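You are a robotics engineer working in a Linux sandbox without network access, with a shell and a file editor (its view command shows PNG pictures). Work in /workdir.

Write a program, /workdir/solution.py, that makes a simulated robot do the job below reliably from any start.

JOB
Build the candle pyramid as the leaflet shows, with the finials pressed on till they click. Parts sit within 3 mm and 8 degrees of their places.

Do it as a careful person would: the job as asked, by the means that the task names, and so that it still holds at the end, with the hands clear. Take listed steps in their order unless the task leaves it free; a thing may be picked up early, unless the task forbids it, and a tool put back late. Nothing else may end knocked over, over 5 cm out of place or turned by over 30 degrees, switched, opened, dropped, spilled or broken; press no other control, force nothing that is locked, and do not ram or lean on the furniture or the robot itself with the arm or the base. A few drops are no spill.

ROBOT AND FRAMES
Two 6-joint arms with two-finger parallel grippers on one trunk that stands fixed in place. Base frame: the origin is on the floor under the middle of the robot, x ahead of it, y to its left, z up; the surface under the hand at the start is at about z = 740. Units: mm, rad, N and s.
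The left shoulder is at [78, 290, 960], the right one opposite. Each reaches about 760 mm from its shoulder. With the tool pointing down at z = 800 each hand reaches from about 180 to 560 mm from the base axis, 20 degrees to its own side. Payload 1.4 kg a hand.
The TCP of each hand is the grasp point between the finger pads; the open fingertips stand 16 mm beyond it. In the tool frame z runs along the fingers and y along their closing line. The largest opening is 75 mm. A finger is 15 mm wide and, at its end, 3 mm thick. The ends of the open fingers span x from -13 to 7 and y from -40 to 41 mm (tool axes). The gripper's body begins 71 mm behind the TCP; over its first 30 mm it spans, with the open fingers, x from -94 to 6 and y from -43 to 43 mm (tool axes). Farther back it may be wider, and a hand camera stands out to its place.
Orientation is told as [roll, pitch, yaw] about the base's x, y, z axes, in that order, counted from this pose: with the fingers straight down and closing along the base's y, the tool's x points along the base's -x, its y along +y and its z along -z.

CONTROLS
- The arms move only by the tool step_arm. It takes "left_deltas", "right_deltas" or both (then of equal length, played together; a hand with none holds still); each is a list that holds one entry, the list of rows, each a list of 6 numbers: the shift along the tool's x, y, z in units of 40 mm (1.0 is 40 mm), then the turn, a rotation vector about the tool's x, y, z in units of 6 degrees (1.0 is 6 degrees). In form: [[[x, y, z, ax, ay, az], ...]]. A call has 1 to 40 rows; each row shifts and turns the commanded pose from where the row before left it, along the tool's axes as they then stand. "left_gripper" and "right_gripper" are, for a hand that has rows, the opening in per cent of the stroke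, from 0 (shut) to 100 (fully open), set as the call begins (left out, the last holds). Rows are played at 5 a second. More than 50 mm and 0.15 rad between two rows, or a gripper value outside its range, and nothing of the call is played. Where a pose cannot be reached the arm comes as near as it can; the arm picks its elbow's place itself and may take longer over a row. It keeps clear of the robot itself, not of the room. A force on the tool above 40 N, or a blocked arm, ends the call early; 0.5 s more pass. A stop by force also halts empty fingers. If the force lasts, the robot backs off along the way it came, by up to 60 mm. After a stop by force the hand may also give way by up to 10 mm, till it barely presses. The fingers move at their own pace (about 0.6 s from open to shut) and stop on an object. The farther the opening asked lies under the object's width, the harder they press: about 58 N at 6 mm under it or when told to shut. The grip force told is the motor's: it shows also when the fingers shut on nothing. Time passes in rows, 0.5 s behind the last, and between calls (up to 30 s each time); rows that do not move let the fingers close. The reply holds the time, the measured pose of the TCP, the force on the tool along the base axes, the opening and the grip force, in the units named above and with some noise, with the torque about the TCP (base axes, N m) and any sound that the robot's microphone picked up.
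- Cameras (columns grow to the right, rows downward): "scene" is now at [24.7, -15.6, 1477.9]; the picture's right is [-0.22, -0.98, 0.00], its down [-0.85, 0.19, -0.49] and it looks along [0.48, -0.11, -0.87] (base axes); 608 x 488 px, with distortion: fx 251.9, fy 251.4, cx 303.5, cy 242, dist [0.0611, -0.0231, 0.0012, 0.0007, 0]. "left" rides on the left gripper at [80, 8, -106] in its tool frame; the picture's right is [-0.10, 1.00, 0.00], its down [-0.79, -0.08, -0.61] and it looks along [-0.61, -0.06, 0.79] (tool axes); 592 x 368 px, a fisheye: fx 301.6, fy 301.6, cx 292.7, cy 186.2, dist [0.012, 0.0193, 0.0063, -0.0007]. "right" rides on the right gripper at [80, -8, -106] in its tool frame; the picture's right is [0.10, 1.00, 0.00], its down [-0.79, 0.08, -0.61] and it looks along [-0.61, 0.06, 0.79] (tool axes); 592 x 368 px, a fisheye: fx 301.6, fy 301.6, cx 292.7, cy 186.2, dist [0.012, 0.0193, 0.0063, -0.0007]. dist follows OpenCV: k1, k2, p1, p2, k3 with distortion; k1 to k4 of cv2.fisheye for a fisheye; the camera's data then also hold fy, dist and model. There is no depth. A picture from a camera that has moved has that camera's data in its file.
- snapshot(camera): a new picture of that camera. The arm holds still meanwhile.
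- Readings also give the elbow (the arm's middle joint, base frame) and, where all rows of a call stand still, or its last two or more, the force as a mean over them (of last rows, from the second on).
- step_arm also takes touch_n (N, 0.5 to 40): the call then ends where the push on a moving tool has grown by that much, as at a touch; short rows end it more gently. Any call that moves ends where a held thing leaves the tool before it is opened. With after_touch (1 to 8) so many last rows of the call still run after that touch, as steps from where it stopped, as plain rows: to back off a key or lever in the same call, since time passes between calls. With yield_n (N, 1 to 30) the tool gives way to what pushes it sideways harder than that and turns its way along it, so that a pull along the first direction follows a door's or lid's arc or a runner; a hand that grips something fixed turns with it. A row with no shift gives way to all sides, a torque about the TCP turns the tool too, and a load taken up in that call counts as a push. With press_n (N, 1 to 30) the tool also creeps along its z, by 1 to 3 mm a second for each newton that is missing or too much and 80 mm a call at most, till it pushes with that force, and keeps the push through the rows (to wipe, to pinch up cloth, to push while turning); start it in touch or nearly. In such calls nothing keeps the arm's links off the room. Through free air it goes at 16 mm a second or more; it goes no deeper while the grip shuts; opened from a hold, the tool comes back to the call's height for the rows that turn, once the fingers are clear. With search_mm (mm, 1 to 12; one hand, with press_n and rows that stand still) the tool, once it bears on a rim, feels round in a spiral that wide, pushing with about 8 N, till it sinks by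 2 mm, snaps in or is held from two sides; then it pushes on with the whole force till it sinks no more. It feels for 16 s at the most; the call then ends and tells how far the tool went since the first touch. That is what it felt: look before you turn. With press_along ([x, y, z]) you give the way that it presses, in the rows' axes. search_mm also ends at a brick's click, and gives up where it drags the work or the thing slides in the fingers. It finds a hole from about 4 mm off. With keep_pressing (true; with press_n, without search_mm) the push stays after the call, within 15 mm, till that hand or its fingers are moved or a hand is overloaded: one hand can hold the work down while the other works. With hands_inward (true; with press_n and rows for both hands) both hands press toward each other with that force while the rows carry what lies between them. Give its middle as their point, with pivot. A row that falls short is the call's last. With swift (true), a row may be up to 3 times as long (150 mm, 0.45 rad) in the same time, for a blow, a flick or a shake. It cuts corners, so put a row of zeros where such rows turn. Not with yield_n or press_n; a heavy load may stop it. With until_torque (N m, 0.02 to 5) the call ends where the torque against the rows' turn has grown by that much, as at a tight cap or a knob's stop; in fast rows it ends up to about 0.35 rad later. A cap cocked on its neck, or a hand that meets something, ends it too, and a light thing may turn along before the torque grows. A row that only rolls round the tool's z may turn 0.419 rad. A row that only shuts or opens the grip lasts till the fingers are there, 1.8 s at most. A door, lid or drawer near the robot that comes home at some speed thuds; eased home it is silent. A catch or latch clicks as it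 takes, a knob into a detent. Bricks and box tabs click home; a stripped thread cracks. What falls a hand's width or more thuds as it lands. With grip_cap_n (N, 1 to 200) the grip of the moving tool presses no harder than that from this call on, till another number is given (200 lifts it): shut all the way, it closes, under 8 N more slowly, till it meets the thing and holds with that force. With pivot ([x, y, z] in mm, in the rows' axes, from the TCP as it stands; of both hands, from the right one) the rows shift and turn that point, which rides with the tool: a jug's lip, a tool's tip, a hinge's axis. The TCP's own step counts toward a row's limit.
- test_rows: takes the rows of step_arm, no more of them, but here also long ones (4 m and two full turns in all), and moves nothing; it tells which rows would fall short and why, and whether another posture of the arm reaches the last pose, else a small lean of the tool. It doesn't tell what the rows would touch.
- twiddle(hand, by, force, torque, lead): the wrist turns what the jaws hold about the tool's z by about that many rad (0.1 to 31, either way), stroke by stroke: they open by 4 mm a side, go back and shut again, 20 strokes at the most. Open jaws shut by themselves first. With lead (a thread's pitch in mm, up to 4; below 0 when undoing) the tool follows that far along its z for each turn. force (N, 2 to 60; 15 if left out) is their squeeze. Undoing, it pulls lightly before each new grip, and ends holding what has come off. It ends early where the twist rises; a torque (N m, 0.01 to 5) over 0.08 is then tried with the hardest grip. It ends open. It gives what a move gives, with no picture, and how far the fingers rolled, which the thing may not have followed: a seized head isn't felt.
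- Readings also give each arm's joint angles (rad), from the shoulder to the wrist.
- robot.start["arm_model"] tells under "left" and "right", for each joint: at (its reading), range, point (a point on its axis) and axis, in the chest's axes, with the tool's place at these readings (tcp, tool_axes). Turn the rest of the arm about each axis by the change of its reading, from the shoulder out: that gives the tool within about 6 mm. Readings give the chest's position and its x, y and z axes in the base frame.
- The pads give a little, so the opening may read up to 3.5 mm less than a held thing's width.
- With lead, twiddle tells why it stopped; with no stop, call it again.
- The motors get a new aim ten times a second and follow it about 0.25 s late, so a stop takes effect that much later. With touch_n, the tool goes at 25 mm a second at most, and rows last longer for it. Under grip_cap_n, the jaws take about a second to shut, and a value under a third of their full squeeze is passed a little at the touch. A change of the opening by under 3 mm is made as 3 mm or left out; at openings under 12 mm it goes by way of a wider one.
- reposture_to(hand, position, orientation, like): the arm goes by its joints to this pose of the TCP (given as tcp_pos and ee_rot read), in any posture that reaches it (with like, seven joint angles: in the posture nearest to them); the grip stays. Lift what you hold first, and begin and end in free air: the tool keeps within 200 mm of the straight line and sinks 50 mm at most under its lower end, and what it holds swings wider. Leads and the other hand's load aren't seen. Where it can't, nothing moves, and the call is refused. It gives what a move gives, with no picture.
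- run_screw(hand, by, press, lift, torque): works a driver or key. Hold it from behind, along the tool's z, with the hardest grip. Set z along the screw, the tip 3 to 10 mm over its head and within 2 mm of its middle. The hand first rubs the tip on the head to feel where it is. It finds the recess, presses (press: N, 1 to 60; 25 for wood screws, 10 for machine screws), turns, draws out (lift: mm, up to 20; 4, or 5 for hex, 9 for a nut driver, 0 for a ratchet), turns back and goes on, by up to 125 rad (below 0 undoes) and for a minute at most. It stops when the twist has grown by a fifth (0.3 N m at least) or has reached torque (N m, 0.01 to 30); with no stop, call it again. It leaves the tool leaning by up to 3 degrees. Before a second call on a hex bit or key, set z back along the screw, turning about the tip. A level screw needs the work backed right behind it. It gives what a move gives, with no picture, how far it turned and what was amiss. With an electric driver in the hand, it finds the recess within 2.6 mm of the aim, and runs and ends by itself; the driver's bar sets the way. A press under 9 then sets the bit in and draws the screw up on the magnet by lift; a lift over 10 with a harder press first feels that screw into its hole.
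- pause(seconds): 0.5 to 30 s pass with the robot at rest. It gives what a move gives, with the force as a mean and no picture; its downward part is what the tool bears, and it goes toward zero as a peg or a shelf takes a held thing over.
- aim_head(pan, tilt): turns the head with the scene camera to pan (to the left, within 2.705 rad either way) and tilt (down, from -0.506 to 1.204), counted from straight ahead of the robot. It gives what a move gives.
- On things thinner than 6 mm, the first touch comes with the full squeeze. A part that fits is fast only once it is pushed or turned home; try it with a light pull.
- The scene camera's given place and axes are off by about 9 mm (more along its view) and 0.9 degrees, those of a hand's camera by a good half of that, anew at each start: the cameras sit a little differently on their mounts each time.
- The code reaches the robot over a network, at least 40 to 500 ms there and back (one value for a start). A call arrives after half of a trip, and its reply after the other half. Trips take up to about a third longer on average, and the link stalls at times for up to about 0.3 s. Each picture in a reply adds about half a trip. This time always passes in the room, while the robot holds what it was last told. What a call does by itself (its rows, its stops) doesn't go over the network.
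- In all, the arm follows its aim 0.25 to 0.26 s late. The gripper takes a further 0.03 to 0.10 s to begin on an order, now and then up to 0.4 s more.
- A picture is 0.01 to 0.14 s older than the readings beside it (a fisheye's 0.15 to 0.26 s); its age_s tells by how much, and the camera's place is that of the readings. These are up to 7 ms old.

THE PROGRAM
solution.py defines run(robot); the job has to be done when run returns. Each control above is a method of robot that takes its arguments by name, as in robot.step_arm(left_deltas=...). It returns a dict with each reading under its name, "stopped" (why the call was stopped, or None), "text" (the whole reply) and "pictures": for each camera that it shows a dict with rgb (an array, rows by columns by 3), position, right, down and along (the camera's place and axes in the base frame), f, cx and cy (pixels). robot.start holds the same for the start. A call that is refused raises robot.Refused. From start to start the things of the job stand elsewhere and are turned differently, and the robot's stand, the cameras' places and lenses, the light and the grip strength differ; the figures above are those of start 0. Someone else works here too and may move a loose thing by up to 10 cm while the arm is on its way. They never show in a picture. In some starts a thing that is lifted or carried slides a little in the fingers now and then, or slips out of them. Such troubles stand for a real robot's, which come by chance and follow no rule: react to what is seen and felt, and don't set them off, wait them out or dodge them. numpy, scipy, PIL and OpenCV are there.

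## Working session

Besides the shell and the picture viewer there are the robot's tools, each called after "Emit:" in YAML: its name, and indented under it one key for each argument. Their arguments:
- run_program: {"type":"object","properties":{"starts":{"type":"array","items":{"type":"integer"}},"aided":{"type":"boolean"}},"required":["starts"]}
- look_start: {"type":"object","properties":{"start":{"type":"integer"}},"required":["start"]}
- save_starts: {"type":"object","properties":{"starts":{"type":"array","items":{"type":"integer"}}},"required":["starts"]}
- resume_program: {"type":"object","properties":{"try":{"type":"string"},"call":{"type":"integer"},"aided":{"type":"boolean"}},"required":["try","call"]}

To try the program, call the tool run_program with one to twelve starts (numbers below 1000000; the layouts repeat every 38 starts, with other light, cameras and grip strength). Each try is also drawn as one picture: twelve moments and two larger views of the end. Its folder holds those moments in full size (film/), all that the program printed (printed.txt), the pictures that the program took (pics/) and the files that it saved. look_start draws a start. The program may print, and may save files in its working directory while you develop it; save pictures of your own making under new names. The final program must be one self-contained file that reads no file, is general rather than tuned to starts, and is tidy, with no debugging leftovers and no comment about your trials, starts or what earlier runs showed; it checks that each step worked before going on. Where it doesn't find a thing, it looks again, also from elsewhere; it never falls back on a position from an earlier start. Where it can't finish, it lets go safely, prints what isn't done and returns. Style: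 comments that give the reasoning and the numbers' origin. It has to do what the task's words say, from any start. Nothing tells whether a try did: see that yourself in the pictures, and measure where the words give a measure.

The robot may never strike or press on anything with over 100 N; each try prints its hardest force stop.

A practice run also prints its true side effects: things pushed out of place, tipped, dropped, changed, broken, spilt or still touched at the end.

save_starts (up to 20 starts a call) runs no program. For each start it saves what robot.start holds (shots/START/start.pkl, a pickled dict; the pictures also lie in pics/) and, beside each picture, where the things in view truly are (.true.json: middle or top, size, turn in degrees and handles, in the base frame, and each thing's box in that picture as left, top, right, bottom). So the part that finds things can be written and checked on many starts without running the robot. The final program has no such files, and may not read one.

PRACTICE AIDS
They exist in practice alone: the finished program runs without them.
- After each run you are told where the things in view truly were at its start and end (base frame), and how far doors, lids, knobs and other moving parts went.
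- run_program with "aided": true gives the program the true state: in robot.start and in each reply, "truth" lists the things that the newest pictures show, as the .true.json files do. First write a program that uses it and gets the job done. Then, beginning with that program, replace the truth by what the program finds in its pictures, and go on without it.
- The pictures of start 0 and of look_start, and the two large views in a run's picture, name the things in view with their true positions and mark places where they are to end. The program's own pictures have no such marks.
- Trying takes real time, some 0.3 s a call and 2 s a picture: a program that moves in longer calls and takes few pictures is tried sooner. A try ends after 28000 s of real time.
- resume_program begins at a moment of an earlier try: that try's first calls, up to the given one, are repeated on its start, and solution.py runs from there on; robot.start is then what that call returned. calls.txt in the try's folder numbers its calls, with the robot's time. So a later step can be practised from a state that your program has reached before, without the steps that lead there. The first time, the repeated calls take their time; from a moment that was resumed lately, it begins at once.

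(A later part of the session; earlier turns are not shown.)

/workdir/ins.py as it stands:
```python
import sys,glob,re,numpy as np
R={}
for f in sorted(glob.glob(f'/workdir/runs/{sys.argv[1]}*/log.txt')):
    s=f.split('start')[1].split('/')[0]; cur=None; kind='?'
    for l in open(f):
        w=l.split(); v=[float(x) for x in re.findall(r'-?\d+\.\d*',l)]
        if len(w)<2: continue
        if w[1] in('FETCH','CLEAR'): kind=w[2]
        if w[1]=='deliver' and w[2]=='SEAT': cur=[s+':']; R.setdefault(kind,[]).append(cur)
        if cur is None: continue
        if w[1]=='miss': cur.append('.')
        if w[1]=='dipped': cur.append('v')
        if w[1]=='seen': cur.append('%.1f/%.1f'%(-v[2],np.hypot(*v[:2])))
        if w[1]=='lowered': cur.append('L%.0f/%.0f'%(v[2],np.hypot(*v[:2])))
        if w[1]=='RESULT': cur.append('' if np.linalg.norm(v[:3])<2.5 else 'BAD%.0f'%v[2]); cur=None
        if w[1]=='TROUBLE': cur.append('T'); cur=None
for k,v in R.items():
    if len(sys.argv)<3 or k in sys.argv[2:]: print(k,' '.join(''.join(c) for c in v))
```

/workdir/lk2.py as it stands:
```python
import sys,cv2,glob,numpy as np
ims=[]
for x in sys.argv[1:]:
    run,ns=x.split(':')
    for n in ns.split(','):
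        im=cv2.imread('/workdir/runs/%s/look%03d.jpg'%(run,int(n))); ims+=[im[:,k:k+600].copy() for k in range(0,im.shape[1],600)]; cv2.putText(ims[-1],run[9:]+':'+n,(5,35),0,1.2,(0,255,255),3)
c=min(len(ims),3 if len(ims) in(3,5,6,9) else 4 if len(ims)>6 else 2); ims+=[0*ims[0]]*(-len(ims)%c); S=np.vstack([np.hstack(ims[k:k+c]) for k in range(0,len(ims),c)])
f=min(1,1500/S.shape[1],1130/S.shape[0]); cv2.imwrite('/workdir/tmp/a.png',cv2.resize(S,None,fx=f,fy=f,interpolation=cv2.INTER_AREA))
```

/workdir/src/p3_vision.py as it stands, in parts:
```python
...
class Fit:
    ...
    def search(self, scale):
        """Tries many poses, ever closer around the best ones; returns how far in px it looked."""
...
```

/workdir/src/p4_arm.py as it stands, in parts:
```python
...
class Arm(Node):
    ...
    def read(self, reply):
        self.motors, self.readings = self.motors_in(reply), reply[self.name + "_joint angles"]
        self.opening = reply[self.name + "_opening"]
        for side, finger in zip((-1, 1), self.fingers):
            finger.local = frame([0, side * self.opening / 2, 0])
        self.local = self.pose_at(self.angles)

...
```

View /workdir/tmp/a.png

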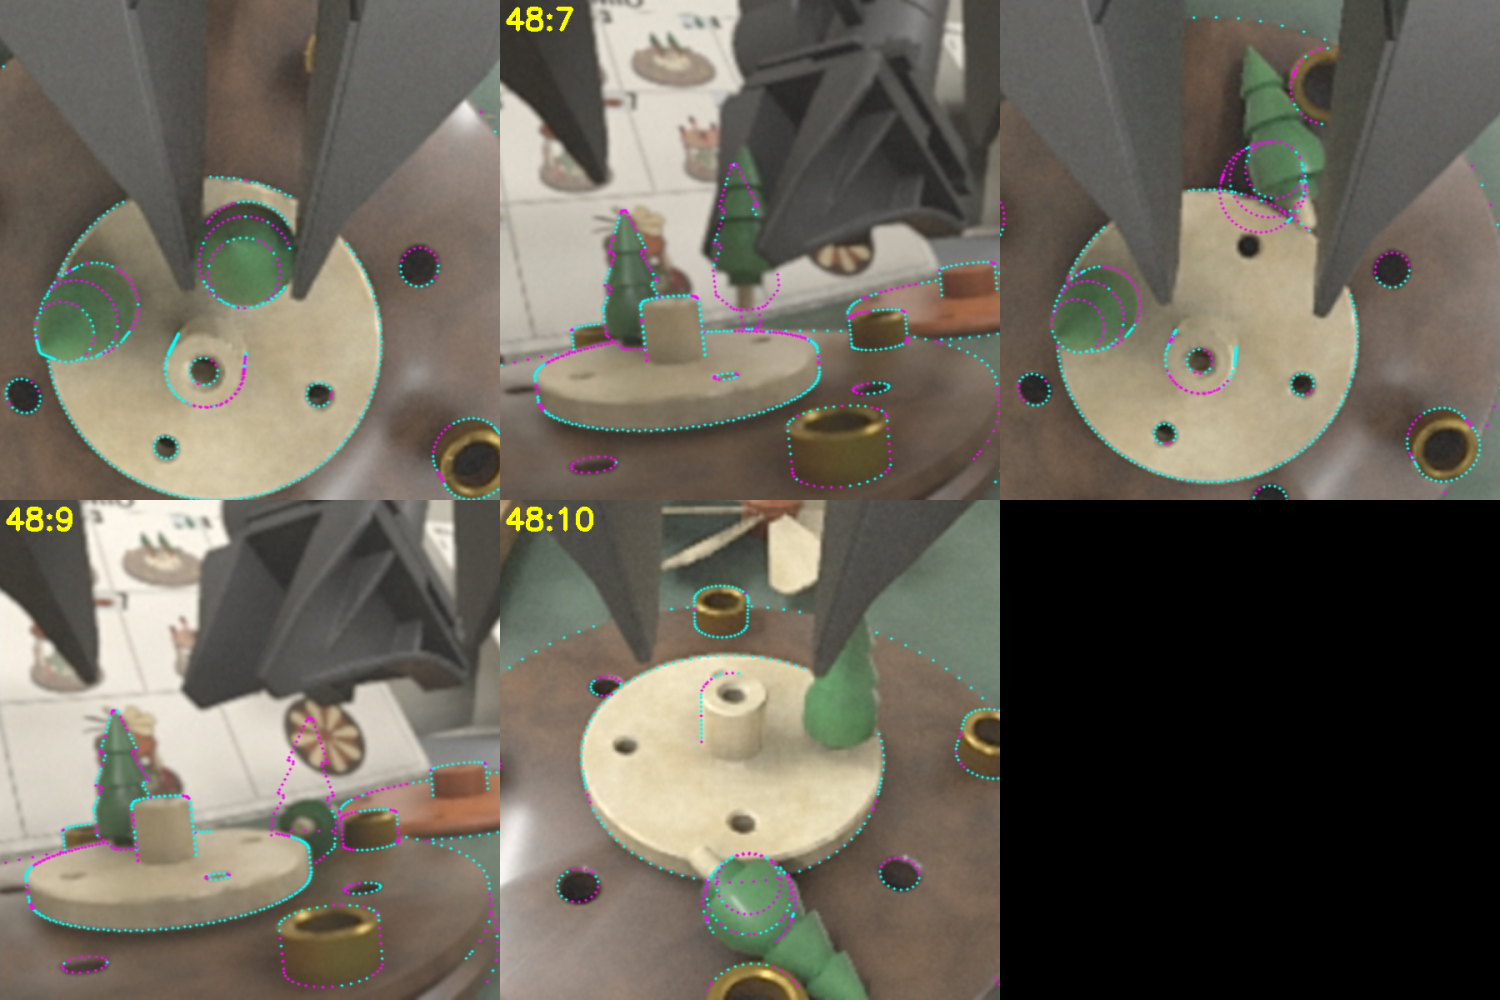

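```bash
cd /workdir && python lk2.py 043_start48:1,2,3,4 && cat st.py && cat src/p6*.py
```

```text
"""state(run, call): the last checkpoint before that call, with arms set to the readings at that call."""
import os; os.environ['OMP_NUM_THREADS']='1'; os.environ['OPENBLAS_NUM_THREADS']='1'
import sys,pickle,glob,json
os.makedirs('/workdir/tmp/w',exist_ok=True); os.chdir('/workdir/tmp/w')
exec(compile(open('/workdir/solution.py').read(),'/workdir/solution.py','exec'))
src=open('/workdir/d2.py').read(); exec(src[src.index('def rec('):src.index('class Replay')]); exec(src[src.index('def overlay('):src.index('KIND=')])
_C={}
def state(run,call):
    if run not in _C: _C[run]=rec(run)
    d,L=_C[run]; n=max(k for k in(int(f.split('state')[-1][:-4]) for f in glob.glob(d+'/state*.pkl')) if k<=call)
    b=Unpick(open(f'{d}/state{n}.pkl','rb')).load(); setto(b,L,call); return b,L
def setto(b,L,call):
    for a in b.arms: a.trim=np.eye(4); a.read(next(r for _,_,r in L[call::-1] if a.name+'_joint angles' in r))
def truth(L,call,word):
    return [(t['centre'],t['tilt']) for t in next(r['truth'] for _,_,r in L[call::-1] if r.get('truth')) if word in t['name']]
def pics(run,calls,crop=None,w=750):
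    d,L=_C.get(run) or rec(run); ims=[]
    for c in calls:
        c=next(i for i in range(c,len(L)) if L[i][0]=='snapshot'); cam=L[c][1]['camera']; im=cv2.imread(L[c][2]['pictures'][cam]['file'])
        im=(np.clip((im/255.)**.75*1.15,0,1)*255).astype(np.uint8); im=im if cam=='scene' else im[::-1,::-1]
        im=cv2.resize(im,(w,w*368//592),interpolation=cv2.INTER_CUBIC); cv2.putText(im,'%d %s'%(c,cam),(5,18),0,.6,(0,255,255),2); ims.append(im)
    ims+=[0*ims[0]]*(len(ims)%2*(len(ims)>1)); cv2.imwrite('/workdir/tmp/a.png',np.vstack([np.hstack(ims[k:k+2]) for k in range(0,len(ims),2)]))
import re
def commanded(L,a):
    """call -> joint aims of its rows, by adding up the rows"""
    P=tool_pose(a.motors_in(L[0][2])); out={}
    for i,(n,k,r) in enumerate(L):
        if a.name+'_deltas' not in k: continue
        m=re.search(r'row (\d+):[^)]*short by ([\d.]+) mm and ([\d.]+) rad',r['text']); out[i]=[]
        for j,row in enumerate(k[a.name+'_deltas'][0]):
            row=np.array(row)*np.repeat([40,6*DEG],3)
            if m and j+1==int(m[1]): P=P@twist(row*(1-float(m[2])/np.linalg.norm(row[:3]))); out[i]+=[tool_angles(P)]*2; break
            P=P@twist(row); out[i].append(tool_angles(P))
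        if r['stopped']: P=tool_pose(a.motors_in(r))
    return out
def replay_look(b,run,call,subjects,arms):
    d,L=_C[run]; setto(b,L,call)
    if not hasattr(b,'casts'): b.casts=old_casts(d+'/x')
    def picture(cam):
        c=next(i for i in range(call,0,-1) if L[i][0]=='snapshot' and L[i][1]['camera']==cam)
        return dict(with_rgb(d,L[c][2])['pictures'][cam],bench=b.casts[cam])
    b.picture=picture; return b.look(arms,subjects)
# ---------------------------------------------------------------- room to move

def hand_points(opening):
    """Points on a hand's surface in its tool frame, closest together at the fingertips."""
    return np.vstack([FINGER_POINTS * [1, side, 1] + [0, side * opening / 2, 0] for side in (-1, 1)] + [BODY_POINTS])


FINGER_POINTS = np.vstack([solid.skin(spacing) for solid, spacing in zip(FINGERS[1].solids, (4, 8, 13, 13))])
BODY_POINTS = np.vstack([solid.skin(15.0) for solid in PALM.solids + WRIST.solids])
BALL = unit(np.array([corner for corner in itertools.product((-1, 0, 1), repeat=3) if any(corner)]))


def link_points(arm, angles):
    """Points on the forearm, the wrist and the motor that stands out from it, as balls of 42 mm along them."""
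    angles = angles + arm.calibration.zeros
    elbow, wrist, sideways = np.moveaxis(skeleton(angles), -2, 0)
    motor = sideways - 55 * (turn_z(angles[..., 0]) @ turn_y(slopes(angles)[..., 2]))[..., 0]
    centres = np.stack([wrist + (elbow - wrist) * share for share in np.linspace(0, 1, 6)] + [sideways, motor], -2)
    return (centres[..., None, :] + 42 * BALL).reshape(*angles.shape[:-1], 8 * len(BALL), 3) + arm.calibration.root


class Relief:
    """The heights of all that stands on the bench, on a grid of 1 mm, widened by a range of margins.

    Hands come and go from straight above, so the room under an overhang is of no use to them.
    """
    CORNER, CELLS = np.array([0, -700]), (1000, 1460)
    MARGINS = np.array([0, 1, 2, 3, 4, 6, 8, 11, 15, 20, 26])

    def __init__(self, things, clutter):
        first = ((self.CORNER - GRID[0, 0, :2]) / GRID_STEP)
        cells = [np.clip(np.round(first[k] + np.arange(self.CELLS[k]) / GRID_STEP), 0, GRID.shape[k] - 1) for k in (0, 1)]
        heights = np.int16(clutter[np.ix_(*(index.astype(int) for index in cells))])
        heights[:PLATE_FRONT - 6] = PLATE_TOP - TABLE
        for thing in things + [Thing(PEDESTAL, frame([60, y, TABLE]), FIXED) for y in (-300, 300)]:
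            for points in thing.shape.skins:
                self.raise_under(heights, moved(thing.pose, points) - [*self.CORNER, TABLE])
        layers = [heights]
        for step in np.diff(self.MARGINS):
            disc = np.hypot(*np.mgrid[-step:step + 1, -step:step + 1]) < step + 0.2 + 0.3 * (len(layers) % 2)
            layers.append(cv2.dilate(layers[-1], np.uint8(disc)))
        self.layers = np.stack(layers)

    @staticmethod
    def raise_under(heights, points):
        low = np.maximum(points[:, :2].min(0) - 1, 0).astype(int)
        window = heights[low[0]:max(int(points[:, 0].max()) + 2, 0), low[1]:max(int(points[:, 1].max()) + 2, 0)]
        solid, corners = np.zeros_like(window), np.int32(np.round(points[:, :2] - low))[:, ::-1]
        for height in np.unique(np.round(points[:, 2])) if window.size else ():
            cv2.fillConvexPoly(solid, cv2.convexHull(corners[points[:, 2] >= height - 1]), float(height))
        np.maximum(window, solid, out=window)

    def gaps(self, points, sideways=0.0, below=0.0):
        """For each list of points, the least level distance to anything, less the allowances."""
        x, y = (np.clip(points[..., k] + (0.5 - self.CORNER[k]), 0, self.CELLS[k] - 1).astype(np.int32) for k in (0, 1))
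        height = points[..., 2] - TABLE - below
        near = height < self.layers[-1][x, y]
        gaps = np.full(near.shape, 40.0, np.float32)
        gaps[near] = np.r_[-1, self.MARGINS][(height[near] >= self.layers[:, x[near], y[near]]).sum(0)]
        return (gaps - sideways).min(-1)

    def hides(self, points, eyes):
        """For each point and eye, whether anything stands between them."""
        return self.gaps(np.linspace(points, eyes, 20, axis=-2)[..., 2:, :]) < 0

    def hand_gaps(self, poses, points):
        # The farther from the TCP, the less exactly the hand's shape and place are known.
        allowance = np.clip(np.linalg.norm(points, axis=1) / 20 - 1.5, 0, 5)
        return self.gaps(moved(np.float32(poses), np.float32(points)), allowance, 1.2 + allowance)


def arm_points(arm, angles):
    """Points all over an arm, with what it holds, at one or many sets of joint angles."""
    points = hand_points(arm.opening)[::2]
    if arm.held:
        points = np.r_[points, moved(arm.held.local, arm.held.shape.skin[::len(arm.held.shape.skin) // 250 + 1])]
    return np.concatenate([moved(arm.pose_at(angles), points), link_points(arm, angles)], -2)


def ascent(arm, angles, relief, steps=30):
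    """Joint angles that lift the tool in steps of 10 mm.

    It goes straight up at first and while the elbow is well bent. After that it draws back as
    well, or the shoulder alone lifts it, whichever has more room.
    """
    path = [angles]
    for step in range(steps):
        here = path[-1]
        shifts = 10 * UP - np.array([[0], [4], [8]]) * level(here[0])
        ways = np.r_[arm.angles_at(shifted(arm.pose_at(here), shifts)), [here - [0, 0.02, 0, 0, 0, 0]]]
        straightening = (min(here[2], KINK + 0.65) - ways[:, 2]).clip(0) * (step > 2)
        costs = np.array([0, 0.3, 0.6, 1]) + 30 * straightening + 100 * (arm.leeway(ways) < min(arm.leeway(here), 0.04) - 1e-6)
        if costs.argmin() > 0:
            costs += 10 / relief.gaps(arm_points(arm, ways)).clip(0.5, 20)
        path.append(ways[costs.argmin()])


def over_the_top(arm, goal, relief):
    """The way up from where the arm is and the way down to the goal, high enough to cross between."""
    def clear(angles):
        return relief.gaps(arm_points(arm, angles), below=25.0) >= 20

    ways = [ascent(arm, arm.angles, relief), ascent(arm, goal, relief)]
    heights, ends = [arm.pose_at(way)[:, 2, 3] for way in ways], [np.argmax(clear(way)) for way in ways]
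    while max(ends) < len(ways[0]):
        up, down = ways[0][:ends[0] + 1], ways[1][ends[1]::-1]
        across = between(up[-1], down[0], strides(up[-1], down[0], 20, 0.1))
        if clear(across).all():
            return up, across, down
        ends[int(heights[1][ends[1]] < heights[0][ends[0]])] += 1
    raise Trouble(f"the {arm.name} arm has no free way")


def distance_between(arm, path, other, drop=0.0):
    """How near the arm comes along the path to the other one, also if that is lowered by the drop."""
    points = arm_points(other, other.angles_at(shifted(other.pose, np.unique([0, -drop / 2, -drop])[:, None] * UP)))
    return cKDTree(np.vstack(points)).query(arm_points(arm, path)[..., ::2, :], distance_upper_bound=100)[0].min()


# ---------------------------------------------------------------- grasps

SPINS = frame(rotation=turn_z(np.arange(0, 360, 10) * DEG))
PICK_ROOM, RELEASE_ROOM = 11.0, 7.0     # how much wider than the part the fingers open
HOVER = 48.0    # over a grasp; the fingertips then clear a pillar's top by 13


class Grasps:
    """The ways to hold a part across its axis, as tool poses in the part's frame.

    Each site gives the height over the foot where the pads end, and the part's width there.
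    The fingers are at one of the leans (degrees) from the axis, which they cross at one of the
    depths beyond the TCP. A keyed part has holes to line up, so its spin in the hand matters.
    """
    PAD = np.array([(6.8, 0, 16), (-4.2, 0, 16), (6.8, 0, 4), (-15, 0, 4)])

    def __init__(self, shape, sites, depths, leans, keyed=False, by_ends=False):
        rows = []
        for (rank, (height, width)), depth, lean in itertools.product(enumerate(sites), depths, leans):
            pose = frame(rotation=attitude(0, lean * DEG)) @ frame(-depth * UP)
            crossing = (height - moved(pose, self.PAD)[:, 2].min()) * UP
            if shape.distance(moved(shifted(pose, crossing), hand_points(width + 3))).min() > 0.3:
                # A small forward lean gives the hand's camera its best view, and a deep grip holds best.
                rows.append((shifted(pose, crossing), crossing, width, min(((lean - 20) / 60) ** 2, 2) + (depth / 12) ** 4 + 3 * rank))
        for side, height, lean in itertools.product((-90, 90), (2, 3.5), range(-30, 51, 20)) if by_ends else ():
            # Between foot and tip, to get a lying part out from where its sides cannot be reached.
            pose = frame(rotation=attitude(side * DEG, lean * DEG)) @ frame([-1.3, 0, -12])
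            pose = shifted(pose, (height - moved(pose, self.PAD)[:, 2].min()) * UP)
            rows.append((inverse(shape.rests()[1]) @ pose, shape.middle, shape.height, 5 + height / 2))
        self.poses, self.crossings, self.widths, self.costs = map(np.array, zip(*rows))
        self.keyed = keyed


STEEP, ANY_LEAN = range(-20, 70, 5), range(-120, 121, 10)
GRASPS = {
    CUP: Grasps(CUP, [(2.5, 20.5)], [9], STEEP),
    BAR: Grasps(BAR, [(8, 45)], [9], STEEP),
    TURNTABLE: Grasps(TURNTABLE, [(11, 18)], [7], STEEP, keyed=True),
    CROWN: Grasps(CROWN, [(11.5, 32)], [7], STEEP, keyed=True),
    WHEEL: Grasps(WHEEL, [(28.5, 18)], [7], STEEP),
    TREE: Grasps(TREE, [(15, 21), (24, 18), (35, 13)], [6, 10, 12], [*range(-150, -20, 15), *STEEP, *range(70, 151, 10)]),
    PILLAR: Grasps(PILLAR, [(104, 18), (46, 18)], [4, 11], ANY_LEAN),
    CANDLE: Grasps(CANDLE, [(40, 14)], [4, 12], ANY_LEAN),
    FINIAL: Grasps(FINIAL, [(2.5, 18)], [7, 11, 13], range(-145, 146, 10), by_ends=True),
    SHAFT: Grasps(SHAFT, [(130, 16)], [5, 11.5], ANY_LEAN),
}


def body_gaps(arm, angles, points):
    """How far a hand stays from the robot's body as the readings have it, since the robot refuses to go nearer."""
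    # Besides the hand itself it keeps two balls clear, one round the fingertips and one round their roots.
    points, radii = np.r_[points, [(0, 0, 10), (-44, 0, -30)]], np.r_[np.zeros(len(points)), 17, 45]
    x, y, z = np.moveaxis(moved(shifted(tool_pose(angles), [60, 300 * arm.side, 960]), points), -1, 0)
    plate = x - PLATE_FRONT, z - PLATE_TOP - 15
    pedestal = np.hypot(x - 60, np.abs(y) - 300) - PEDESTAL.radius, z - TABLE - PEDESTAL.height
    return (np.linalg.norm(np.clip([plate, pedestal], 0, None), axis=1).min(0) - radii).min(-1)


def pose_costs(arm, poses, relief, opening, lift=HOVER, reserve=1):
    """How awkward each tool pose is to come down to; infinite where it is out of reach or has no room.

    A plan keeps a reserve of both, since a part never sits in the fingers quite as planned.
    """
    angles = arm.angles_at(np.array([poses, shifted(poses, lift * UP)]))
    # A nearly straight elbow has little reach left for corrections, and makes them coarse.
    spare, angles = arm.leeway(angles - [0, 0, 0.08, 0, 0, 0]).min(0), angles[0]
    left, gaps, points = np.flatnonzero(spare > 0.02 + 0.04 * reserve), np.zeros(len(poses)), hand_points(opening)
    for some in (points[ConvexHull(points).vertices], points[::6], points):
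        for batch in np.array_split(left, len(left) * len(some) // 200000 + 1):
            gaps[batch] = relief.hand_gaps(shifted(poses[batch], 2.5 * (1 - reserve) * UP), some)
            if (poses[batch, 0, 3] < 380).any():    # aims lead by 5 to 10 mm
                gaps[batch] = np.minimum(gaps[batch], (body_gaps(arm, angles[batch], some) - 10) / 3)
        left = left[gaps[left] >= reserve]
    costs = np.full(len(poses), np.inf)
    costs[left] = (8 / gaps[left].clip(0.5, 15) + 0.15 / spare[left].clip(None, 0.5) + 0.25 * (angles[left, 4:] ** 2).sum(1)
                   + (0.9 / (angles[left, 2] - KINK).clip(0.45, 1.2)) ** 4 - 0.3)
    costs[left[relief.gaps(link_points(arm, angles[left]), 8, 8) < 0]] = np.inf
    return costs


class Holds:
    """All grasps of a part at one pose, with their costs.

    The axes of the costs are: arm, grasp, choices that are free again at the next pose, and
    the spin in the hand that a keyed part keeps. A lying part may be taken a little askew,
    since the closing fingers turn it straight.
    """

    def __init__(self, arms, thing, relief, room=PICK_ROOM, lift=HOVER, picking=True):
        grasps, pose = GRASPS[thing.shape], thing.pose
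        choices = [(0, room)] + [(0, 6)] * picking + [(k * 15, room + abs(k) * 6) for k in (-1, 1, -2, 2) if picking and tilt_of(pose) > 1]
        skews, rooms = np.array(choices).T[..., None]
        spins = SPINS[::18] if thing.shape is BAR else SPINS[np.abs((pose @ SPINS)[:, 2, 1]) < 0.4]
        crossings = moved(pose, grasps.crossings)[:, None, None]
        tools = frame(crossings, turn_z(skews * DEG)) @ shifted(pose @ spins @ grasps.poses[:, None, None], -crossings)
        widths = grasps.widths[:, None, None]
        openings = np.broadcast_to(widths + rooms, tools.shape[:3])
        own = grasps.costs[:, None, None] / 2 + (skews * widths / 270) ** 2 + 3 * (rooms < room) + 25 * tools[..., 2, 1] ** 2
        costs = np.array([own] * len(arms))
        for (arm, each), opening in itertools.product(zip(arms, costs), np.unique(openings)):
            each[openings == opening] += pose_costs(arm, tools[openings == opening], relief, opening, lift)
        for (arm, each), (height, cost) in itertools.product(zip(arms, costs), [(lift, 4), (0, 1.5)] * picking):
            # Without a view of the part, the grasp has only the survey to go by.
            free = each < np.inf
            eyes = (tools[free] @ arm.mount)[:, :3, 3] + height * UP
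            each[free] += cost * relief.hides(np.broadcast_to(crossings, (*free.shape, 3))[free], eyes)
        axes = (len(tools), -1, len(SPINS) // 4) if grasps.keyed else (len(tools), -1, 1)
        self.tools, self.openings = tools.reshape(*axes, 4, 4), openings.reshape(axes)
        self.costs = costs.reshape(len(arms), *axes)
        self.least = self.costs.min(2, keepdims=True)


def viewpoints(arm, target):
    """Joint angles that show the target in the part of the hand's picture that the fingers leave free."""
    heading, dip, distance, aside, below = np.array(list(itertools.product(
        np.arange(0, 360, 15) * DEG, np.array([12, 25, 40, 55, 70]) * DEG, (185, 225, 280, 350, 430),
        np.array([-25, 0, 25]) * DEG, np.array([16, 25]) * DEG))).T
    sight = attitude(heading, np.pi / 2 - dip)
    rotation = sight @ turn_x(aside) @ turn_y(below)
    angles = arm.angles_at(frame(target - sight[:, :, 2] * distance[:, None] - rotation @ arm.mount[:3, 3], rotation))
    return angles[arm.leeway(angles) > 0.08]
```

View /workdir/tmp/a.png

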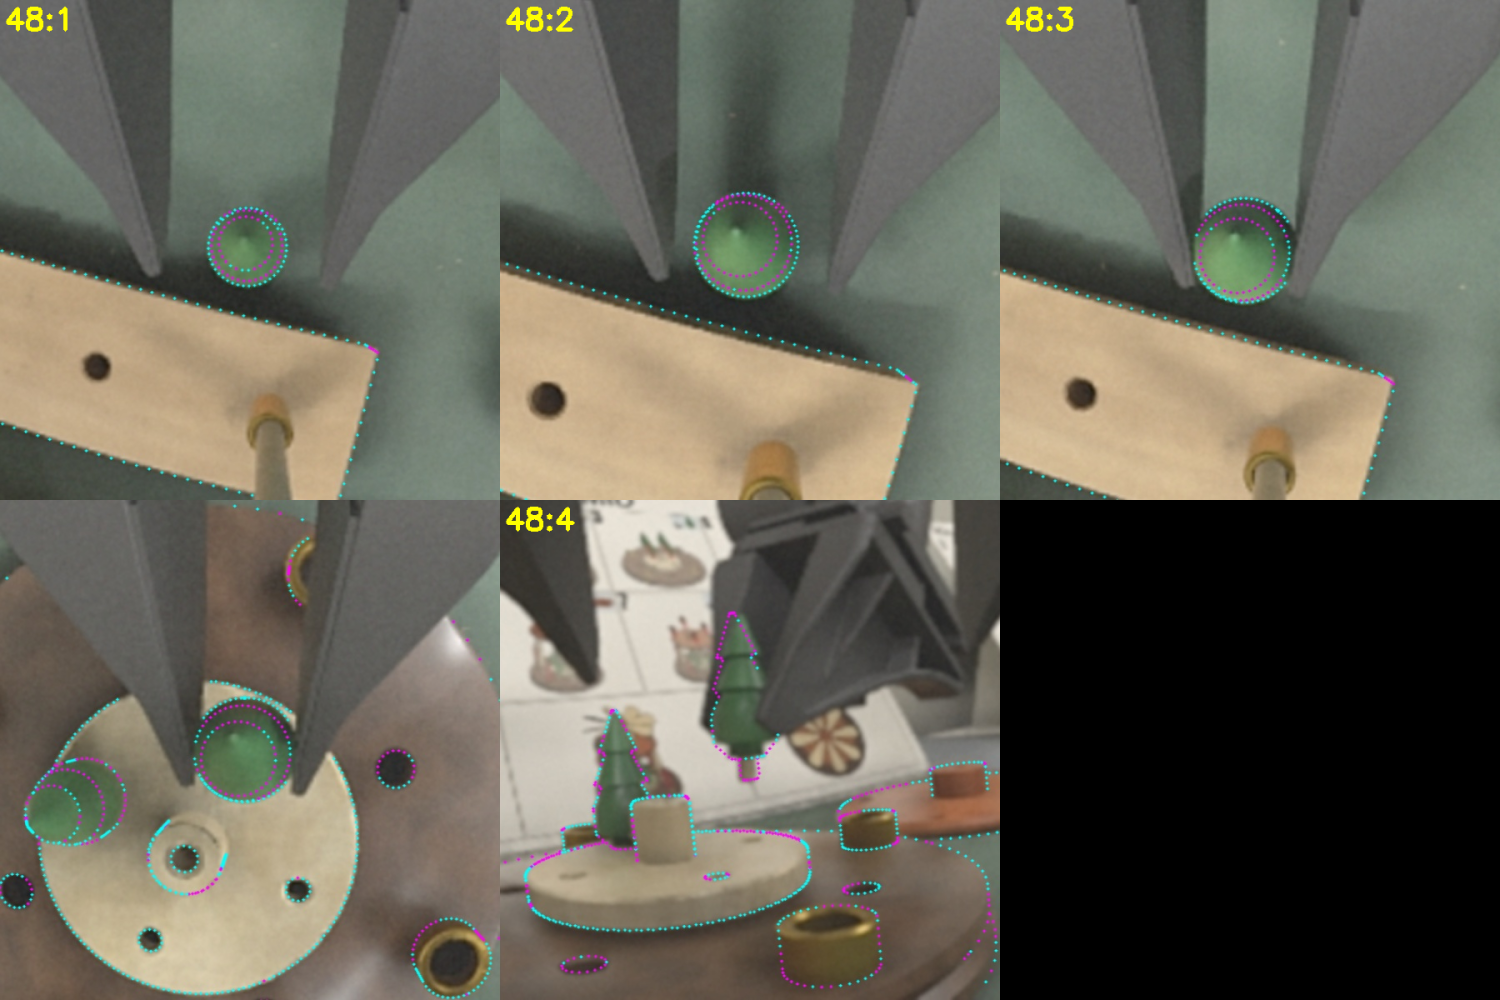

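```bash
cd /workdir && cat tmp/q2.py && python ins.py 041 tree | cut -c1-170 | head -70; grep -n "TREE" src/p2*.py
```

```text
import re,glob,collections,numpy as np,sys
Q=collections.defaultdict(list)
for f in sorted(glob.glob('/workdir/runs/%s_*/log.txt'%(sys.argv[1] if len(sys.argv)>1 else '03[5-9]'))):
    L=[l for l in open(f).read().split('\n') if 'settle' not in l]; kind=None; cur=None
    for l,n in zip(L,L[1:]):
        if 'deliver SEAT' in l: cur=dict(own=[],seen=0,looks=0,obs=[])
        m=re.search(r'look (\d+) ([^|]*)(\| (.*))? arm',l)
        if cur is not None and m and 'miss' in n and m[2].split():
            kind=m[2].split()[-1][:2]; cur['looks']+=1; cur['own'].append('ba' in m[2]); cur['obs'].append(l.count('|'))
        if cur is not None and '  seen' in l: cur['seen']+=1
        if cur is not None and ('RESULT' in l or 'TROUBLE' in l):
            if cur['own']: Q[kind,cur['own'][0],cur['obs'][0]].append((cur['looks'],cur['seen'],'TROUBLE' in l))
            cur=None
for k in sorted(Q): a=np.array(Q[k]); print(k,len(a),a.mean(0).round(2),np.bincount(a[:,1]))
tree 11:.v3.6/0.1 11:..vv1.5/0.7 11:...v2.5/0.9 11:..v5.1/1.5 11:.v6.8/0.3 24:..v3.1/0.5 24:....v3.9/0.4 24:..vv1.2/0.2 24:.v6.2/0.2 24:.v2.7/0.6 30:...v2.7/0.3 30:..vv0.
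198:PILLAR_HOLES, CUPS, TREE_HOLES = four(58, 45, 20), four(80, 0, 20), four(30, 0, 8)
204:                  [Hole("maple", hole, 3.2) for hole in [*TREE_HOLES, UP * 26.8]], repeats=4)
213:TREE = Shape("tree", [Lathe("maple", [(0, 2.4), (0.7, 3), (7.2, 3)]), Lathe("fir", [
```

```bash
cd /workdir && sed -n 1,283p src/p2*.py
```

```text
# ---------------------------------------------------------------- shapes

# Each colour as log(red / green), log(blue / green) and log(brightness), counted from the
# bench's green, then the spread of each. They were sampled on the parts in pictures.
COLOURS = {
    "bench": (0.00, 0.00, -0.15, 0.05, 0.06, 0.55),
    "maple": (0.24, -0.08, 0.40, 0.05, 0.06, 0.40),
    "beech": (0.32, -0.14, 0.30, 0.05, 0.06, 0.40),
    "cherry": (0.59, -0.19, 0.00, 0.10, 0.08, 0.40),
    "walnut": (0.34, -0.04, -0.30, 0.08, 0.06, 0.35),
    "red": (1.05, 0.00, -0.25, 0.20, 0.12, 0.45),
    "fir": (-0.24, -0.28, -0.25, 0.12, 0.10, 0.45),
    "brass": (0.40, -0.48, -0.15, 0.09, 0.18, 0.50),
    "steel": (0.19, 0.02, -0.05, 0.05, 0.07, 0.50),
    "hand": (0.17, 0.08, -0.50, 0.07, 0.07, 0.50),
    "paper": (0.19, 0.07, 0.80, 0.04, 0.06, 0.30),
    "grey": (0.12, 0.16, 0.10, 0.04, 0.05, 0.30),
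}
COLOUR_NAMES = list(COLOURS)


class Lathe:
    """A turned solid, upright at (x, y), from its profile of (height, radius) pairs."""

    def __init__(self, colour, profile, at=(0, 0)):
        self.colour, self.at = colour, np.array([at[0], at[1], 0.0])
        closed = np.array([(profile[0][0], 0)] + profile + [(profile[-1][0], 0)], float)
        self.z, self.r = closed.T
        self.rise, self.flare = np.diff(self.z), np.diff(self.r)
        self.walls = np.flatnonzero(self.rise > 0)

    def shifted(self, shift):
        return Lathe(self.colour, list(zip(self.z + shift[2], self.r))[1:-1], self.at + shift)

    def outline(self, eye, spacing):
        """Points of the outline as seen from the eye, with tangents and outward directions."""
        eye = eye - self.at
        normals = unit(np.c_[self.rise, -self.flare])
        for i in self.walls:
            # Rays graze a cone where cos(angle from the eye) = its radius at eye level / distance.
            cosine = (self.r[i] + self.flare[i] / self.rise[i] * (eye[2] - self.z[i])) / np.hypot(*eye[:2])
            count = round(np.hypot(self.rise[i], self.flare[i]) / spacing)
            if abs(cosine) < 1 and count:
                share = (np.arange(count)[:, None] + 0.5) / count
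                for out in level(bearing(eye) + np.arccos(cosine) * np.array([-1, 1])):
                    along = out * self.flare[i] + UP * self.rise[i]
                    yield self.at + out * self.r[i] + UP * self.z[i] + share * along, along, out
        for i in range(1, len(self.z) - 1):
            below, above = normals[i - 1], normals[i]
            if below[0] * above[1] - below[1] * above[0] > 0.05:
                out = ring_directions(self.r[i], spacing)
                points = out * self.r[i] + UP * self.z[i]
                sight = np.c_[((eye - points) * out).sum(1), eye[2] - points[:, 2]]
                rim = (sight @ below) * (sight @ above) < 0
                mean = below + above
                yield self.at + points[rim], np.cross(UP, out[rim]), out[rim] * mean[0] + UP * mean[1]

    def hides(self, points, eye, margin):
        """Which of the points lie behind or in the solid, grown by the margin."""
        i = self.walls
        start, ray = (points - self.at)[:, None], (eye - points)[:, None] + 1e-9
        pad = max(margin, -0.05)
        ends = np.stack([self.z[i] - pad - start[..., 2], self.z[i + 1] + pad - start[..., 2]]) / ray[..., 2]
        first, last = np.maximum(ends.min(0), 0), np.minimum(ends.max(0), 1)
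        slope = self.flare[i] / self.rise[i]
        radius, growth = self.r[i] + margin + slope * (start[..., 2] - self.z[i]), slope * ray[..., 2]
        a = (ray[..., :2] ** 2).sum(-1) - growth ** 2
        b = (start * ray)[..., :2].sum(-1) - radius * growth
        t = np.stack([first, last, np.clip(-b / (a + 1e-9), first, last)])
        widest = np.maximum(self.r[i], self.r[i + 1]) + margin
        off_axis = np.hypot(start[..., 0] + t * ray[..., 0], start[..., 1] + t * ray[..., 1])
        return ((off_axis < np.minimum(radius + t * growth, widest)).any(0) & (first < last)).any(1)

    def distance(self, points):
        x, y, z = (points - self.at).T
        out, up = np.hypot(x, y)[:, None] - self.r[:-1], z[:, None] - self.z[:-1]
        share = np.clip((out * self.flare + up * self.rise) / (self.flare ** 2 + self.rise ** 2), 0, 1)
        inside = np.hypot(x, y) < np.interp(z, self.z, self.r, 0, 0)
        return np.hypot(out - share * self.flare, up - share * self.rise).min(1) * (1 - 2 * inside)

    def skin(self, spacing):
        heights = np.unique(np.r_[self.z, np.arange(self.z[0], self.z[-1], spacing)])
        rings = list(zip(self.z, self.r)) + list(zip(heights, np.interp(heights, self.z, self.r)))
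        rings += [(self.z[0], r) for r in np.arange(spacing, self.r[1], spacing)]
        return self.at + np.vstack([ring_directions(r, spacing, 6) * r + UP * z for z, r in set(rings)])


def ring_directions(radius, spacing, fewest=14):
    count = int(np.clip(2 * np.pi * radius / spacing, fewest, 90))
    return level(np.arange(count) * 2 * np.pi / count)


class Block:
    """The convex solid around some corners. Each seam lists corners where it merges into another."""

    def __init__(self, colour, corners, seams=()):
        self.colour, self.corners = colour, np.array(corners, float)
        hull = ConvexHull(self.corners)
        self.normals, self.offsets, self.faces = hull.equations[:, :3], hull.equations[:, 3], hull.simplices
        edges = [(f, g, *np.delete(self.faces[f], k)) for (f, k), g in np.ndenumerate(hull.neighbors) if f < g]
        self.edges = np.array([edge for edge in edges if not any(set(edge[2:]) <= set(seam) for seam in seams)])

    def outline(self, eye, spacing):
        facing = self.normals @ eye + self.offsets > 0
        for f, g, a, b in self.edges[facing[self.edges[:, 0]] != facing[self.edges[:, 1]]]:
            along = self.corners[b] - self.corners[a]
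            count = round(np.linalg.norm(along) / spacing / 2)
            share = (np.arange(count)[:, None] + 0.5) / max(count, 1)
            yield self.corners[a] + share * along, along, self.normals[f] + self.normals[g]

    def hides(self, points, eye, margin):
        height = points @ self.normals.T + self.offsets - margin
        rate = (eye - points) @ self.normals.T + 1e-12
        first = np.where(rate < 0, -height / rate, 0).max(1).clip(0)
        return first < np.where(rate > 0, -height / rate, 1).min(1).clip(None, 1)

    def distance(self, points):
        return (points @ self.normals.T + self.offsets).max(1)

    def skin(self, spacing):
        points = []
        for a, b, c in self.corners[self.faces]:
            n = int(2 * max(np.linalg.norm([b - a, c - a], axis=1)) / spacing) + 1
            points += [a + (b - a) * i / n + (c - a) * j / n for i in range(n + 1) for j in range(n + 1 - i)]
        points = np.array(points)
        return np.r_[self.corners, points[np.unique(points // spacing, axis=0, return_index=True)[1]]]


def box(colour, xs, ys, zs):
    return Block(colour, list(itertools.product(xs, ys, zs)))


class Hole:
    """The mouth of a hole in a level face of the given colour."""

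    def __init__(self, colour, centre, radius):
        self.colour, self.centre, self.radius = colour, np.array(centre, float), radius

    def outline(self, eye, spacing):
        if unit(eye - self.centre)[2] > 0.25:
            out = ring_directions(self.radius, spacing)
            yield self.centre + out * self.radius, np.cross(UP, out), -out


class Shape:
    """Solids and holes in a part's own frame: the origin under its foot, z along its axis.

    It looks the same so many times (repeats) in a turn about z, or at any angle if that is 0.
    If it can lie on its side, lying is how many degrees its axis then is from upright.
    """

    def __init__(self, name, solids, holes=(), repeats=0, lying=0):
        self.name, self.solids, self.holes, self.repeats, self.lying = name, solids, list(holes), repeats, lying * DEG
        self.skins = [solid.skin(np.clip(np.ptp(solid.skin(30.0), axis=0).max() / 20, 2.5, 9)) for solid in solids]
        self.skin = np.vstack(self.skins)
        self.height = self.skin[:, 2].max()
        self.radius = np.hypot(*self.skin[:, :2].T).max()
        self.middle = (self.skin.min(0) + self.skin.max(0)) / 2
        self.reach = np.linalg.norm(self.skin - self.middle, axis=1).max()
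        self.is_small = self.reach < 35

    def outline(self, eye, spacing):
        """Rows of point, tangent, outward direction and the number of the colour inside."""
        rows = [np.zeros((0, 10))]
        for piece in self.solids + self.holes:
            for vectors in piece.outline(eye, spacing):
                colour = np.full((len(vectors[0]), 1), COLOUR_NAMES.index(piece.colour))
                rows.append(np.hstack([*np.broadcast_arrays(*vectors), colour]))
        rows = np.vstack(rows)
        return rows[~self.hides(rows[:, :3], eye, -0.3)]

    def hides(self, points, eye, margin):
        return np.any([solid.hides(points, eye, margin) for solid in self.solids], axis=0)

    def distance(self, points):
        return np.min([solid.distance(points) for solid in self.solids], axis=0)

    def resting(self, tilt=0.0, height=0.0):
        """Its pose at that tilt on a level face, with its middle over the origin."""
        rotation = turn_y(tilt)
        return frame([-(rotation @ self.middle)[0], 0, height - (self.skin @ rotation[2]).min()], rotation)

    def rests(self, height=0.0):
        return [self.resting(0, height)] + [self.resting(self.lying, height)] * (self.lying > 0)


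def four(radius, degrees, height=0.0):
    return level((degrees + 90 * np.arange(4)) * DEG) * radius + UP * height


def vane(angle):
    outline = [(17, 5.3), (71.4, 17.2), (84.8, 10.1)]
    corners = np.array([(x, side * y, z) for x, y in outline for side in (-1, 1) for z in (-1, 1)])
    return Block("maple", moved(frame(UP * 14.2, turn_z(angle) @ turn_x(30 * DEG)), corners))


# The parts were measured by fitting these outlines to many close pictures, and with the gripper.
PILLAR_HOLES, CUPS, TREE_HOLES = four(58, 45, 20), four(80, 0, 20), four(30, 0, 8)
BASE = Shape("base", [Lathe("walnut", [(0, 92.5), (1.5, 95), (5.2, 95), (10.3, 91.7), (12.7, 93.7), (19.2, 93.7), (20, 92)]),
                      Lathe("brass", [(20, 15.9), (23.2, 15.9), (23.2, 2.8), (30, 2.8), (31, 2)])]
             + [Lathe("brass", [(20, 10.25), (30.5, 10.25)], cup) for cup in CUPS],
             [Hole("walnut", hole, 5.2) for hole in PILLAR_HOLES], repeats=4)
TURNTABLE = Shape("turntable", [Lathe("maple", [(0, 42.6), (1, 42.9), (7.8, 42.9), (7.8, 8.9), (25.8, 8.9), (26.8, 8.3)])],
                  [Hole("maple", hole, 3.2) for hole in [*TREE_HOLES, UP * 26.8]], repeats=4)
CROWN = Shape("crown", [Lathe("cherry", [(0, 65.1), (6.2, 70.1), (7, 70.1), (9, 68.6), (9, 15.8), (25, 15.8)])],
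              [Hole("cherry", hole, 4.2) for hole in four(58, 45, 9)] + [Hole("cherry", UP * 25, 3.5)], repeats=4)
WHEEL = Shape("vane wheel", [Lathe("cherry", [(0, 16.8), (22.8, 16.8), (26.8, 8.9), (42, 8.9), (46, 6.6)])]
              + [vane(45 * DEG * k) for k in range(8)], repeats=8)
PILLAR = Shape("pillar", [Lathe("maple", [
    (0, 4), (1, 5), (12, 5), (12, 9), (23.1, 9), (27.2, 6.6), (30.1, 8.1), (34.8, 6.4), (46, 8.7), (55.6, 9), (79, 7.2),
    (98.2, 5.9), (102.8, 8), (106.5, 5.8), (110.8, 9), (122, 9), (122, 4), (138, 4), (139, 3)])], lying=90)
CANDLE = Shape("candle", [Lathe("red", [(0, 6.3), (1, 6.95), (57.8, 6.95), (62.2, 4.7), (65.7, 1.1)])], lying=90)
TREE = Shape("tree", [Lathe("maple", [(0, 2.4), (0.7, 3), (7.2, 3)]), Lathe("fir", [
    (7.2, 5.5), (12.4, 10.4), (21.3, 10.4), (28.6, 6.7), (29.5, 9), (40, 4.3), (40.4, 6.4), (54.3, 0.8)])], lying=101)
FINIAL = Shape("finial", [Lathe("walnut", [
    (0, 8.8), (10.6, 8.8), (13.5, 5.5), (17.4, 7.7), (21.8, 7.9), (26.7, 5.1), (30.8, 1.2)])], lying=95)
SHAFT = Shape("fan shaft", [Lathe("steel", [(0, 2.3), (0.8, 2.95), (128.4, 2.95)]),
                            Lathe("walnut", [(128.4, 5.7), (130.4, 7.9), (147.2, 7.9), (148.6, 6.9)]),
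                            Lathe("steel", [(148.6, 2.95), (161.2, 2.95), (162, 2.3)])], lying=88)
WIDE_RACK = Shape("wide rack", [box("beech", (-50.5, 50.5), (-95.7, 95.7), (0, 25))], repeats=2)
LONG_RACK = Shape("long rack", [box("beech", (-22.6, 22.6), (-118.5, 118.5), (0, 25))], repeats=2)
LEAFLET = Shape("leaflet", [Block("paper", [(x + back, y, z) for x, z in ((0, 0), (111, 275)) for y in (-210, 210)
                                            for back in (0, 3)])], repeats=1)
CUP = Shape("cup", [Lathe("brass", [(0, 10.25), (10.5, 10.25)])])
BAR = Shape("bar", [box("beech", (-15, 15), (-22.6, 22.6), (0, 25))], repeats=2)
SLEEVE = Shape("sleeve", [Lathe("brass", [(25, 5), (51, 5)])])


def finger(side):
    """A finger with its pad at y = 0: cross-sections from its tip on, and the web behind them."""
    cuts = np.array([[(6.8, 0, 16), (6.8, 2.6, 16), (-4.2, 0, 16), (-4.2, 2.6, 16)],
                     [(6.7, 0.8, -10.6), (6.7, 7.5, -10.6), (-17.5, 0, 1.6), (-17.5, 7, 1.6)],
                     [(7, 1, -52.4), (7, 22.5, -47.1), (-48.5, 2.2, -32.7), (-48.5, 15, -32.7)],
                     [(7, 1, -70), (8.3, 25, -70), (-48, 1, -70), (-48, 25, -70)]]) * [1, side, 1]
    web = np.array([(-93, 3, -49), (-93, 14, -49), (-94, 3, -70), (-94, 25, -70)]) * [1, side, 1]
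    return ([Block("hand", np.r_[cuts[k], cuts[k + 1]], [range(4 * (k > 0)), range(4, 8)]) for k in range(3)]
            + [Block("hand", np.r_[cuts[2, 2:], cuts[3, 2:], web], [range(4)])])


FINGERS = [Shape("finger", finger(side)) for side in (-1, 1)]
PALM = Shape("palm", [box("hand", (-97, 9), (-48, 48), (-90, -61))])
# What a hand's own camera does not see: the gripper's end block and motor, the camera and its stalk.
WRIST = Shape("wrist", [box("hand", (-97, -72), (-30, 30), (-110, -90)), Lathe("hand", [(-200, 31), (-90, 31)], (-44, 0)),
                        box("hand", (74, 100), (-21, 21), (-131, -105)), box("hand", (-15, 74), (-16, 16), (-131, -115))])
# The robot's own plate, and the pedestal on it that an arm stands on.
PLATE_FRONT, PLATE_TOP = 151, 850
PEDESTAL = Shape("pedestal", [Lathe("hand", [(0, 62), (245, 62)])])
PLATE = Shape("piece of plate", [box("hand", (0, PLATE_FRONT + 6), (-50, 50), (0, PLATE_TOP + 6 - TABLE))])


class Thing(Node):
    members = ()    # the things that it stands for, if it is an assembly
    foot = None     # where it sits on its parent, once it is part of the pyramid
    clicked = False

    def __init__(self, shape, local, slack, parent=None):
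        super().__init__(local, slack, parent)
        self.shape = shape

    def reseat(self):
        """Takes back what looks have shifted a seated part by, since its fit does not let it wander."""
        if self.foot is not None:
            self.local = frame(self.foot, turn_z(bearing(self.local[:3, 0]) * (self.shape in (TURNTABLE, WHEEL))))

    @property
    def middle(self):
        return moved(self.pose, self.shape.middle)

    @property
    def top(self):
        return moved(self.pose, self.shape.skin)[:, 2].max()


@functools.lru_cache(8)
def joined(carrier, parts):
    """One thing for a carrier and the turned parts that stand in it, so that all their edges count together."""
    own, into = carrier.shape, inverse(carrier.pose)
    solids = [solid.shifted(moved(into, part.place)) for part in parts for solid in part.shape.solids]
    whole = Thing(Shape(own.name, own.solids + solids, own.holes), np.eye(4), FIXED, carrier)
    whole.members = carrier, *parts
    return whole
```

```bash
cd /workdir && cat > tmp/q3.py <<'E'
import re,glob,collections,numpy as np,sys
rows=[]
for f in sorted(glob.glob('/workdir/runs/%s_*/log.txt'%sys.argv[1])):
    L=[l for l in open(f).read().split('\n') if 'settle' not in l]; cur=None; kind=None
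    for l in L:
        m=re.search(r'FETCH (\w+)',l)
        if m: kind=m[1]
        m=re.search(r'opening [\d.]+ (\d+) \[(.*)\]',l)
        if m: loc=np.array(m[2].split(),float); w=m[1]
        if 'deliver SEAT' in l and kind==sys.argv[2]: cur=dict(own=[],obs=[],seen=0,loc=loc,w=w,call=l.split()[0])
        m=re.search(r'look (\d+) ([^|]*)(\| (.*))? arm',l)
        if cur is not None and m:
            k=sys.argv[2][:2]
            a=re.findall(k+r'(\d+)',m[2]); b=re.findall(k+r'(\d+)',m[4] or '')
            cur['own'].append(int(a[-1]) if a else -1); cur['obs'].append(int(b[0]) if b else -1); cur['n']=m[1]
        if cur is not None and '  seen' in l: cur['seen']+=1
        if cur is not None and ('RESULT' in l or 'TROUBLE' in l):
            lean=np.degrees(np.arctan2(cur['loc'][0],cur['loc'][2]-8))
            rows.append((lean,'%s:%s lean %4.0f w%s own %2d obs %2d looks %2d dips %d %s'%(f.split('/')[-2].replace('_start','/'),cur.get('n'),lean,cur['w'],np.median(cur['own'][:-1] or [0]),np.median(cur['obs'][:-1] or [0]),len(cur['own']),cur['seen'],l.split('TROUBLE')[1][:30] if 'TROUBLE' in l else '')))
            cur=None
for r in sorted(rows): print(r[1])
E
python tmp/q3.py '04[01]' tree
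```

```text
041/48:63 lean  -29 w21 own 59 obs 52 looks 10 dips 4  the tree does not go in
041/48:75 lean  -29 w21 own 67 obs 53 looks 12 dips 4  the tree does not go in
041/30:39 lean  -26 w18 own 75 obs 54 looks  5 dips 1 
041/48:36 lean  -26 w21 own 68 obs 61 looks 18 dips 4  the tree does not go in
041/33:31 lean  -18 w21 own 72 obs 45 looks  4 dips 1 
041/55:32 lean  -12 w21 own 76 obs 68 looks  7 dips 2 
041/44:31 lean   -5 w21 own 75 obs 67 looks  6 dips 1 
041/55:22 lean    2 w21 own 76 obs 53 looks  5 dips 1 
041/30:24 lean   11 w21 own 79 obs 68 looks  5 dips 1 
041/57:41 lean   12 w21 own 75 obs 60 looks  6 dips 1 
041/33:38 lean   13 w21 own 78 obs 59 looks  4 dips 1 
041/48:15 lean   26 w21 own 76 obs 62 looks  4 dips 1 
041/48:85 lean   26 w21 own 73 obs 60 looks  5 dips 1 
041/48:48 lean   27 w21 own 72 obs 59 looks  6 dips 1 
041/57:24 lean   27 w21 own 68 obs 71 looks  7 dips 2 
041/57:32 lean   28 w21 own 72 obs 59 looks  5 dips 1 
041/46:50 lean   30 w21 own 73 obs 69 looks  5 dips 1 
041/55:14 lean   31 w21 own 78 obs 57 looks  4 dips 1 
041/57:14 lean   33 w21 own 74 obs 63 looks  4 dips 1 
041/44:14 lean   33 w21 own 78 obs 55 looks  4 dips 1 
041/44:22 lean   34 w21 own 80 obs 61 looks  5 dips 1 
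041/24:41 lean   37 w21 own 69 obs 67 looks  5 dips 1 
041/63:39 lean   41 w21 own 73 obs 67 looks  4 dips 1 
041/46:60 lean   41 w18 own 72 obs 59 looks  6 dips 1 
041/33:50 lean   41 w18 own -1 obs -1 looks  6 dips 1 
041/55:40 lean   42 w13 own 75 obs 75 looks  5 dips 1 
041/77:35 lean   43 w21 own 63 obs 58 looks  5 dips 1 
041/63:46 lean   43 w21 own 67 obs 68 looks  4 dips 1 
041/46:34 lean   43 w21 own 73 obs 53 looks  6 dips 1 
041/33:17 lean   43 w21 own 74 obs 60 looks  4 dips 1 
041/24:33 lean   44 w21 own 62 obs 58 looks  7 dips 1 
041/24:48 lean   45 w21 own 67 obs 60 looks  4 dips 1 
041/30:16 lean   45 w21 own 72 obs 54 looks  6 dips 1 
041/44:38 lean   47 w21 own 62 obs 55 looks  4 dips 1 
041/30:31 lean   47 w21 own 63 obs 65 looks  4 dips 1 
041/24:23 lean   48 w21 own 67 obs 50 looks  5 dips 1 
041/11:31 lean   48 w21 own 66 obs 48 looks  5 dips 1 
041/77:18 lean   49 w21 own 68 obs 53 looks  4 dips 1 
041/46:42 lean   51 w21 own 68 obs 55 looks  5 dips 1 
041/77:27 lean   52 w21 own 70 obs 46 looks  6 dips 1 
041/33:24 lean   54 w21 own 59 obs 51 looks  4 dips 1 
041/77:43 lean   54 w13 own 65 obs 63 looks  5 dips 1 
041/63:32 lean   55 w21 own 70 obs 62 looks  5 dips 1 
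041/11:23 lean   55 w21 own 66 obs 48 looks  4 dips 1 
041/11:48 lean   57 w13 own 64 obs 49 looks  5 dips 1 
041/11:40 lean   58 w21 own 62 obs 60 looks  6 dips 1 
041/63:24 lean   60 w21 own 66 obs 68 looks  5 dips 1 
041/24:61 lean   62 w18 own -1 obs -1 looks  5 dips 1 
041/11:60 lean   62 w18 own -1 obs -1 looks  4 dips 1 
```

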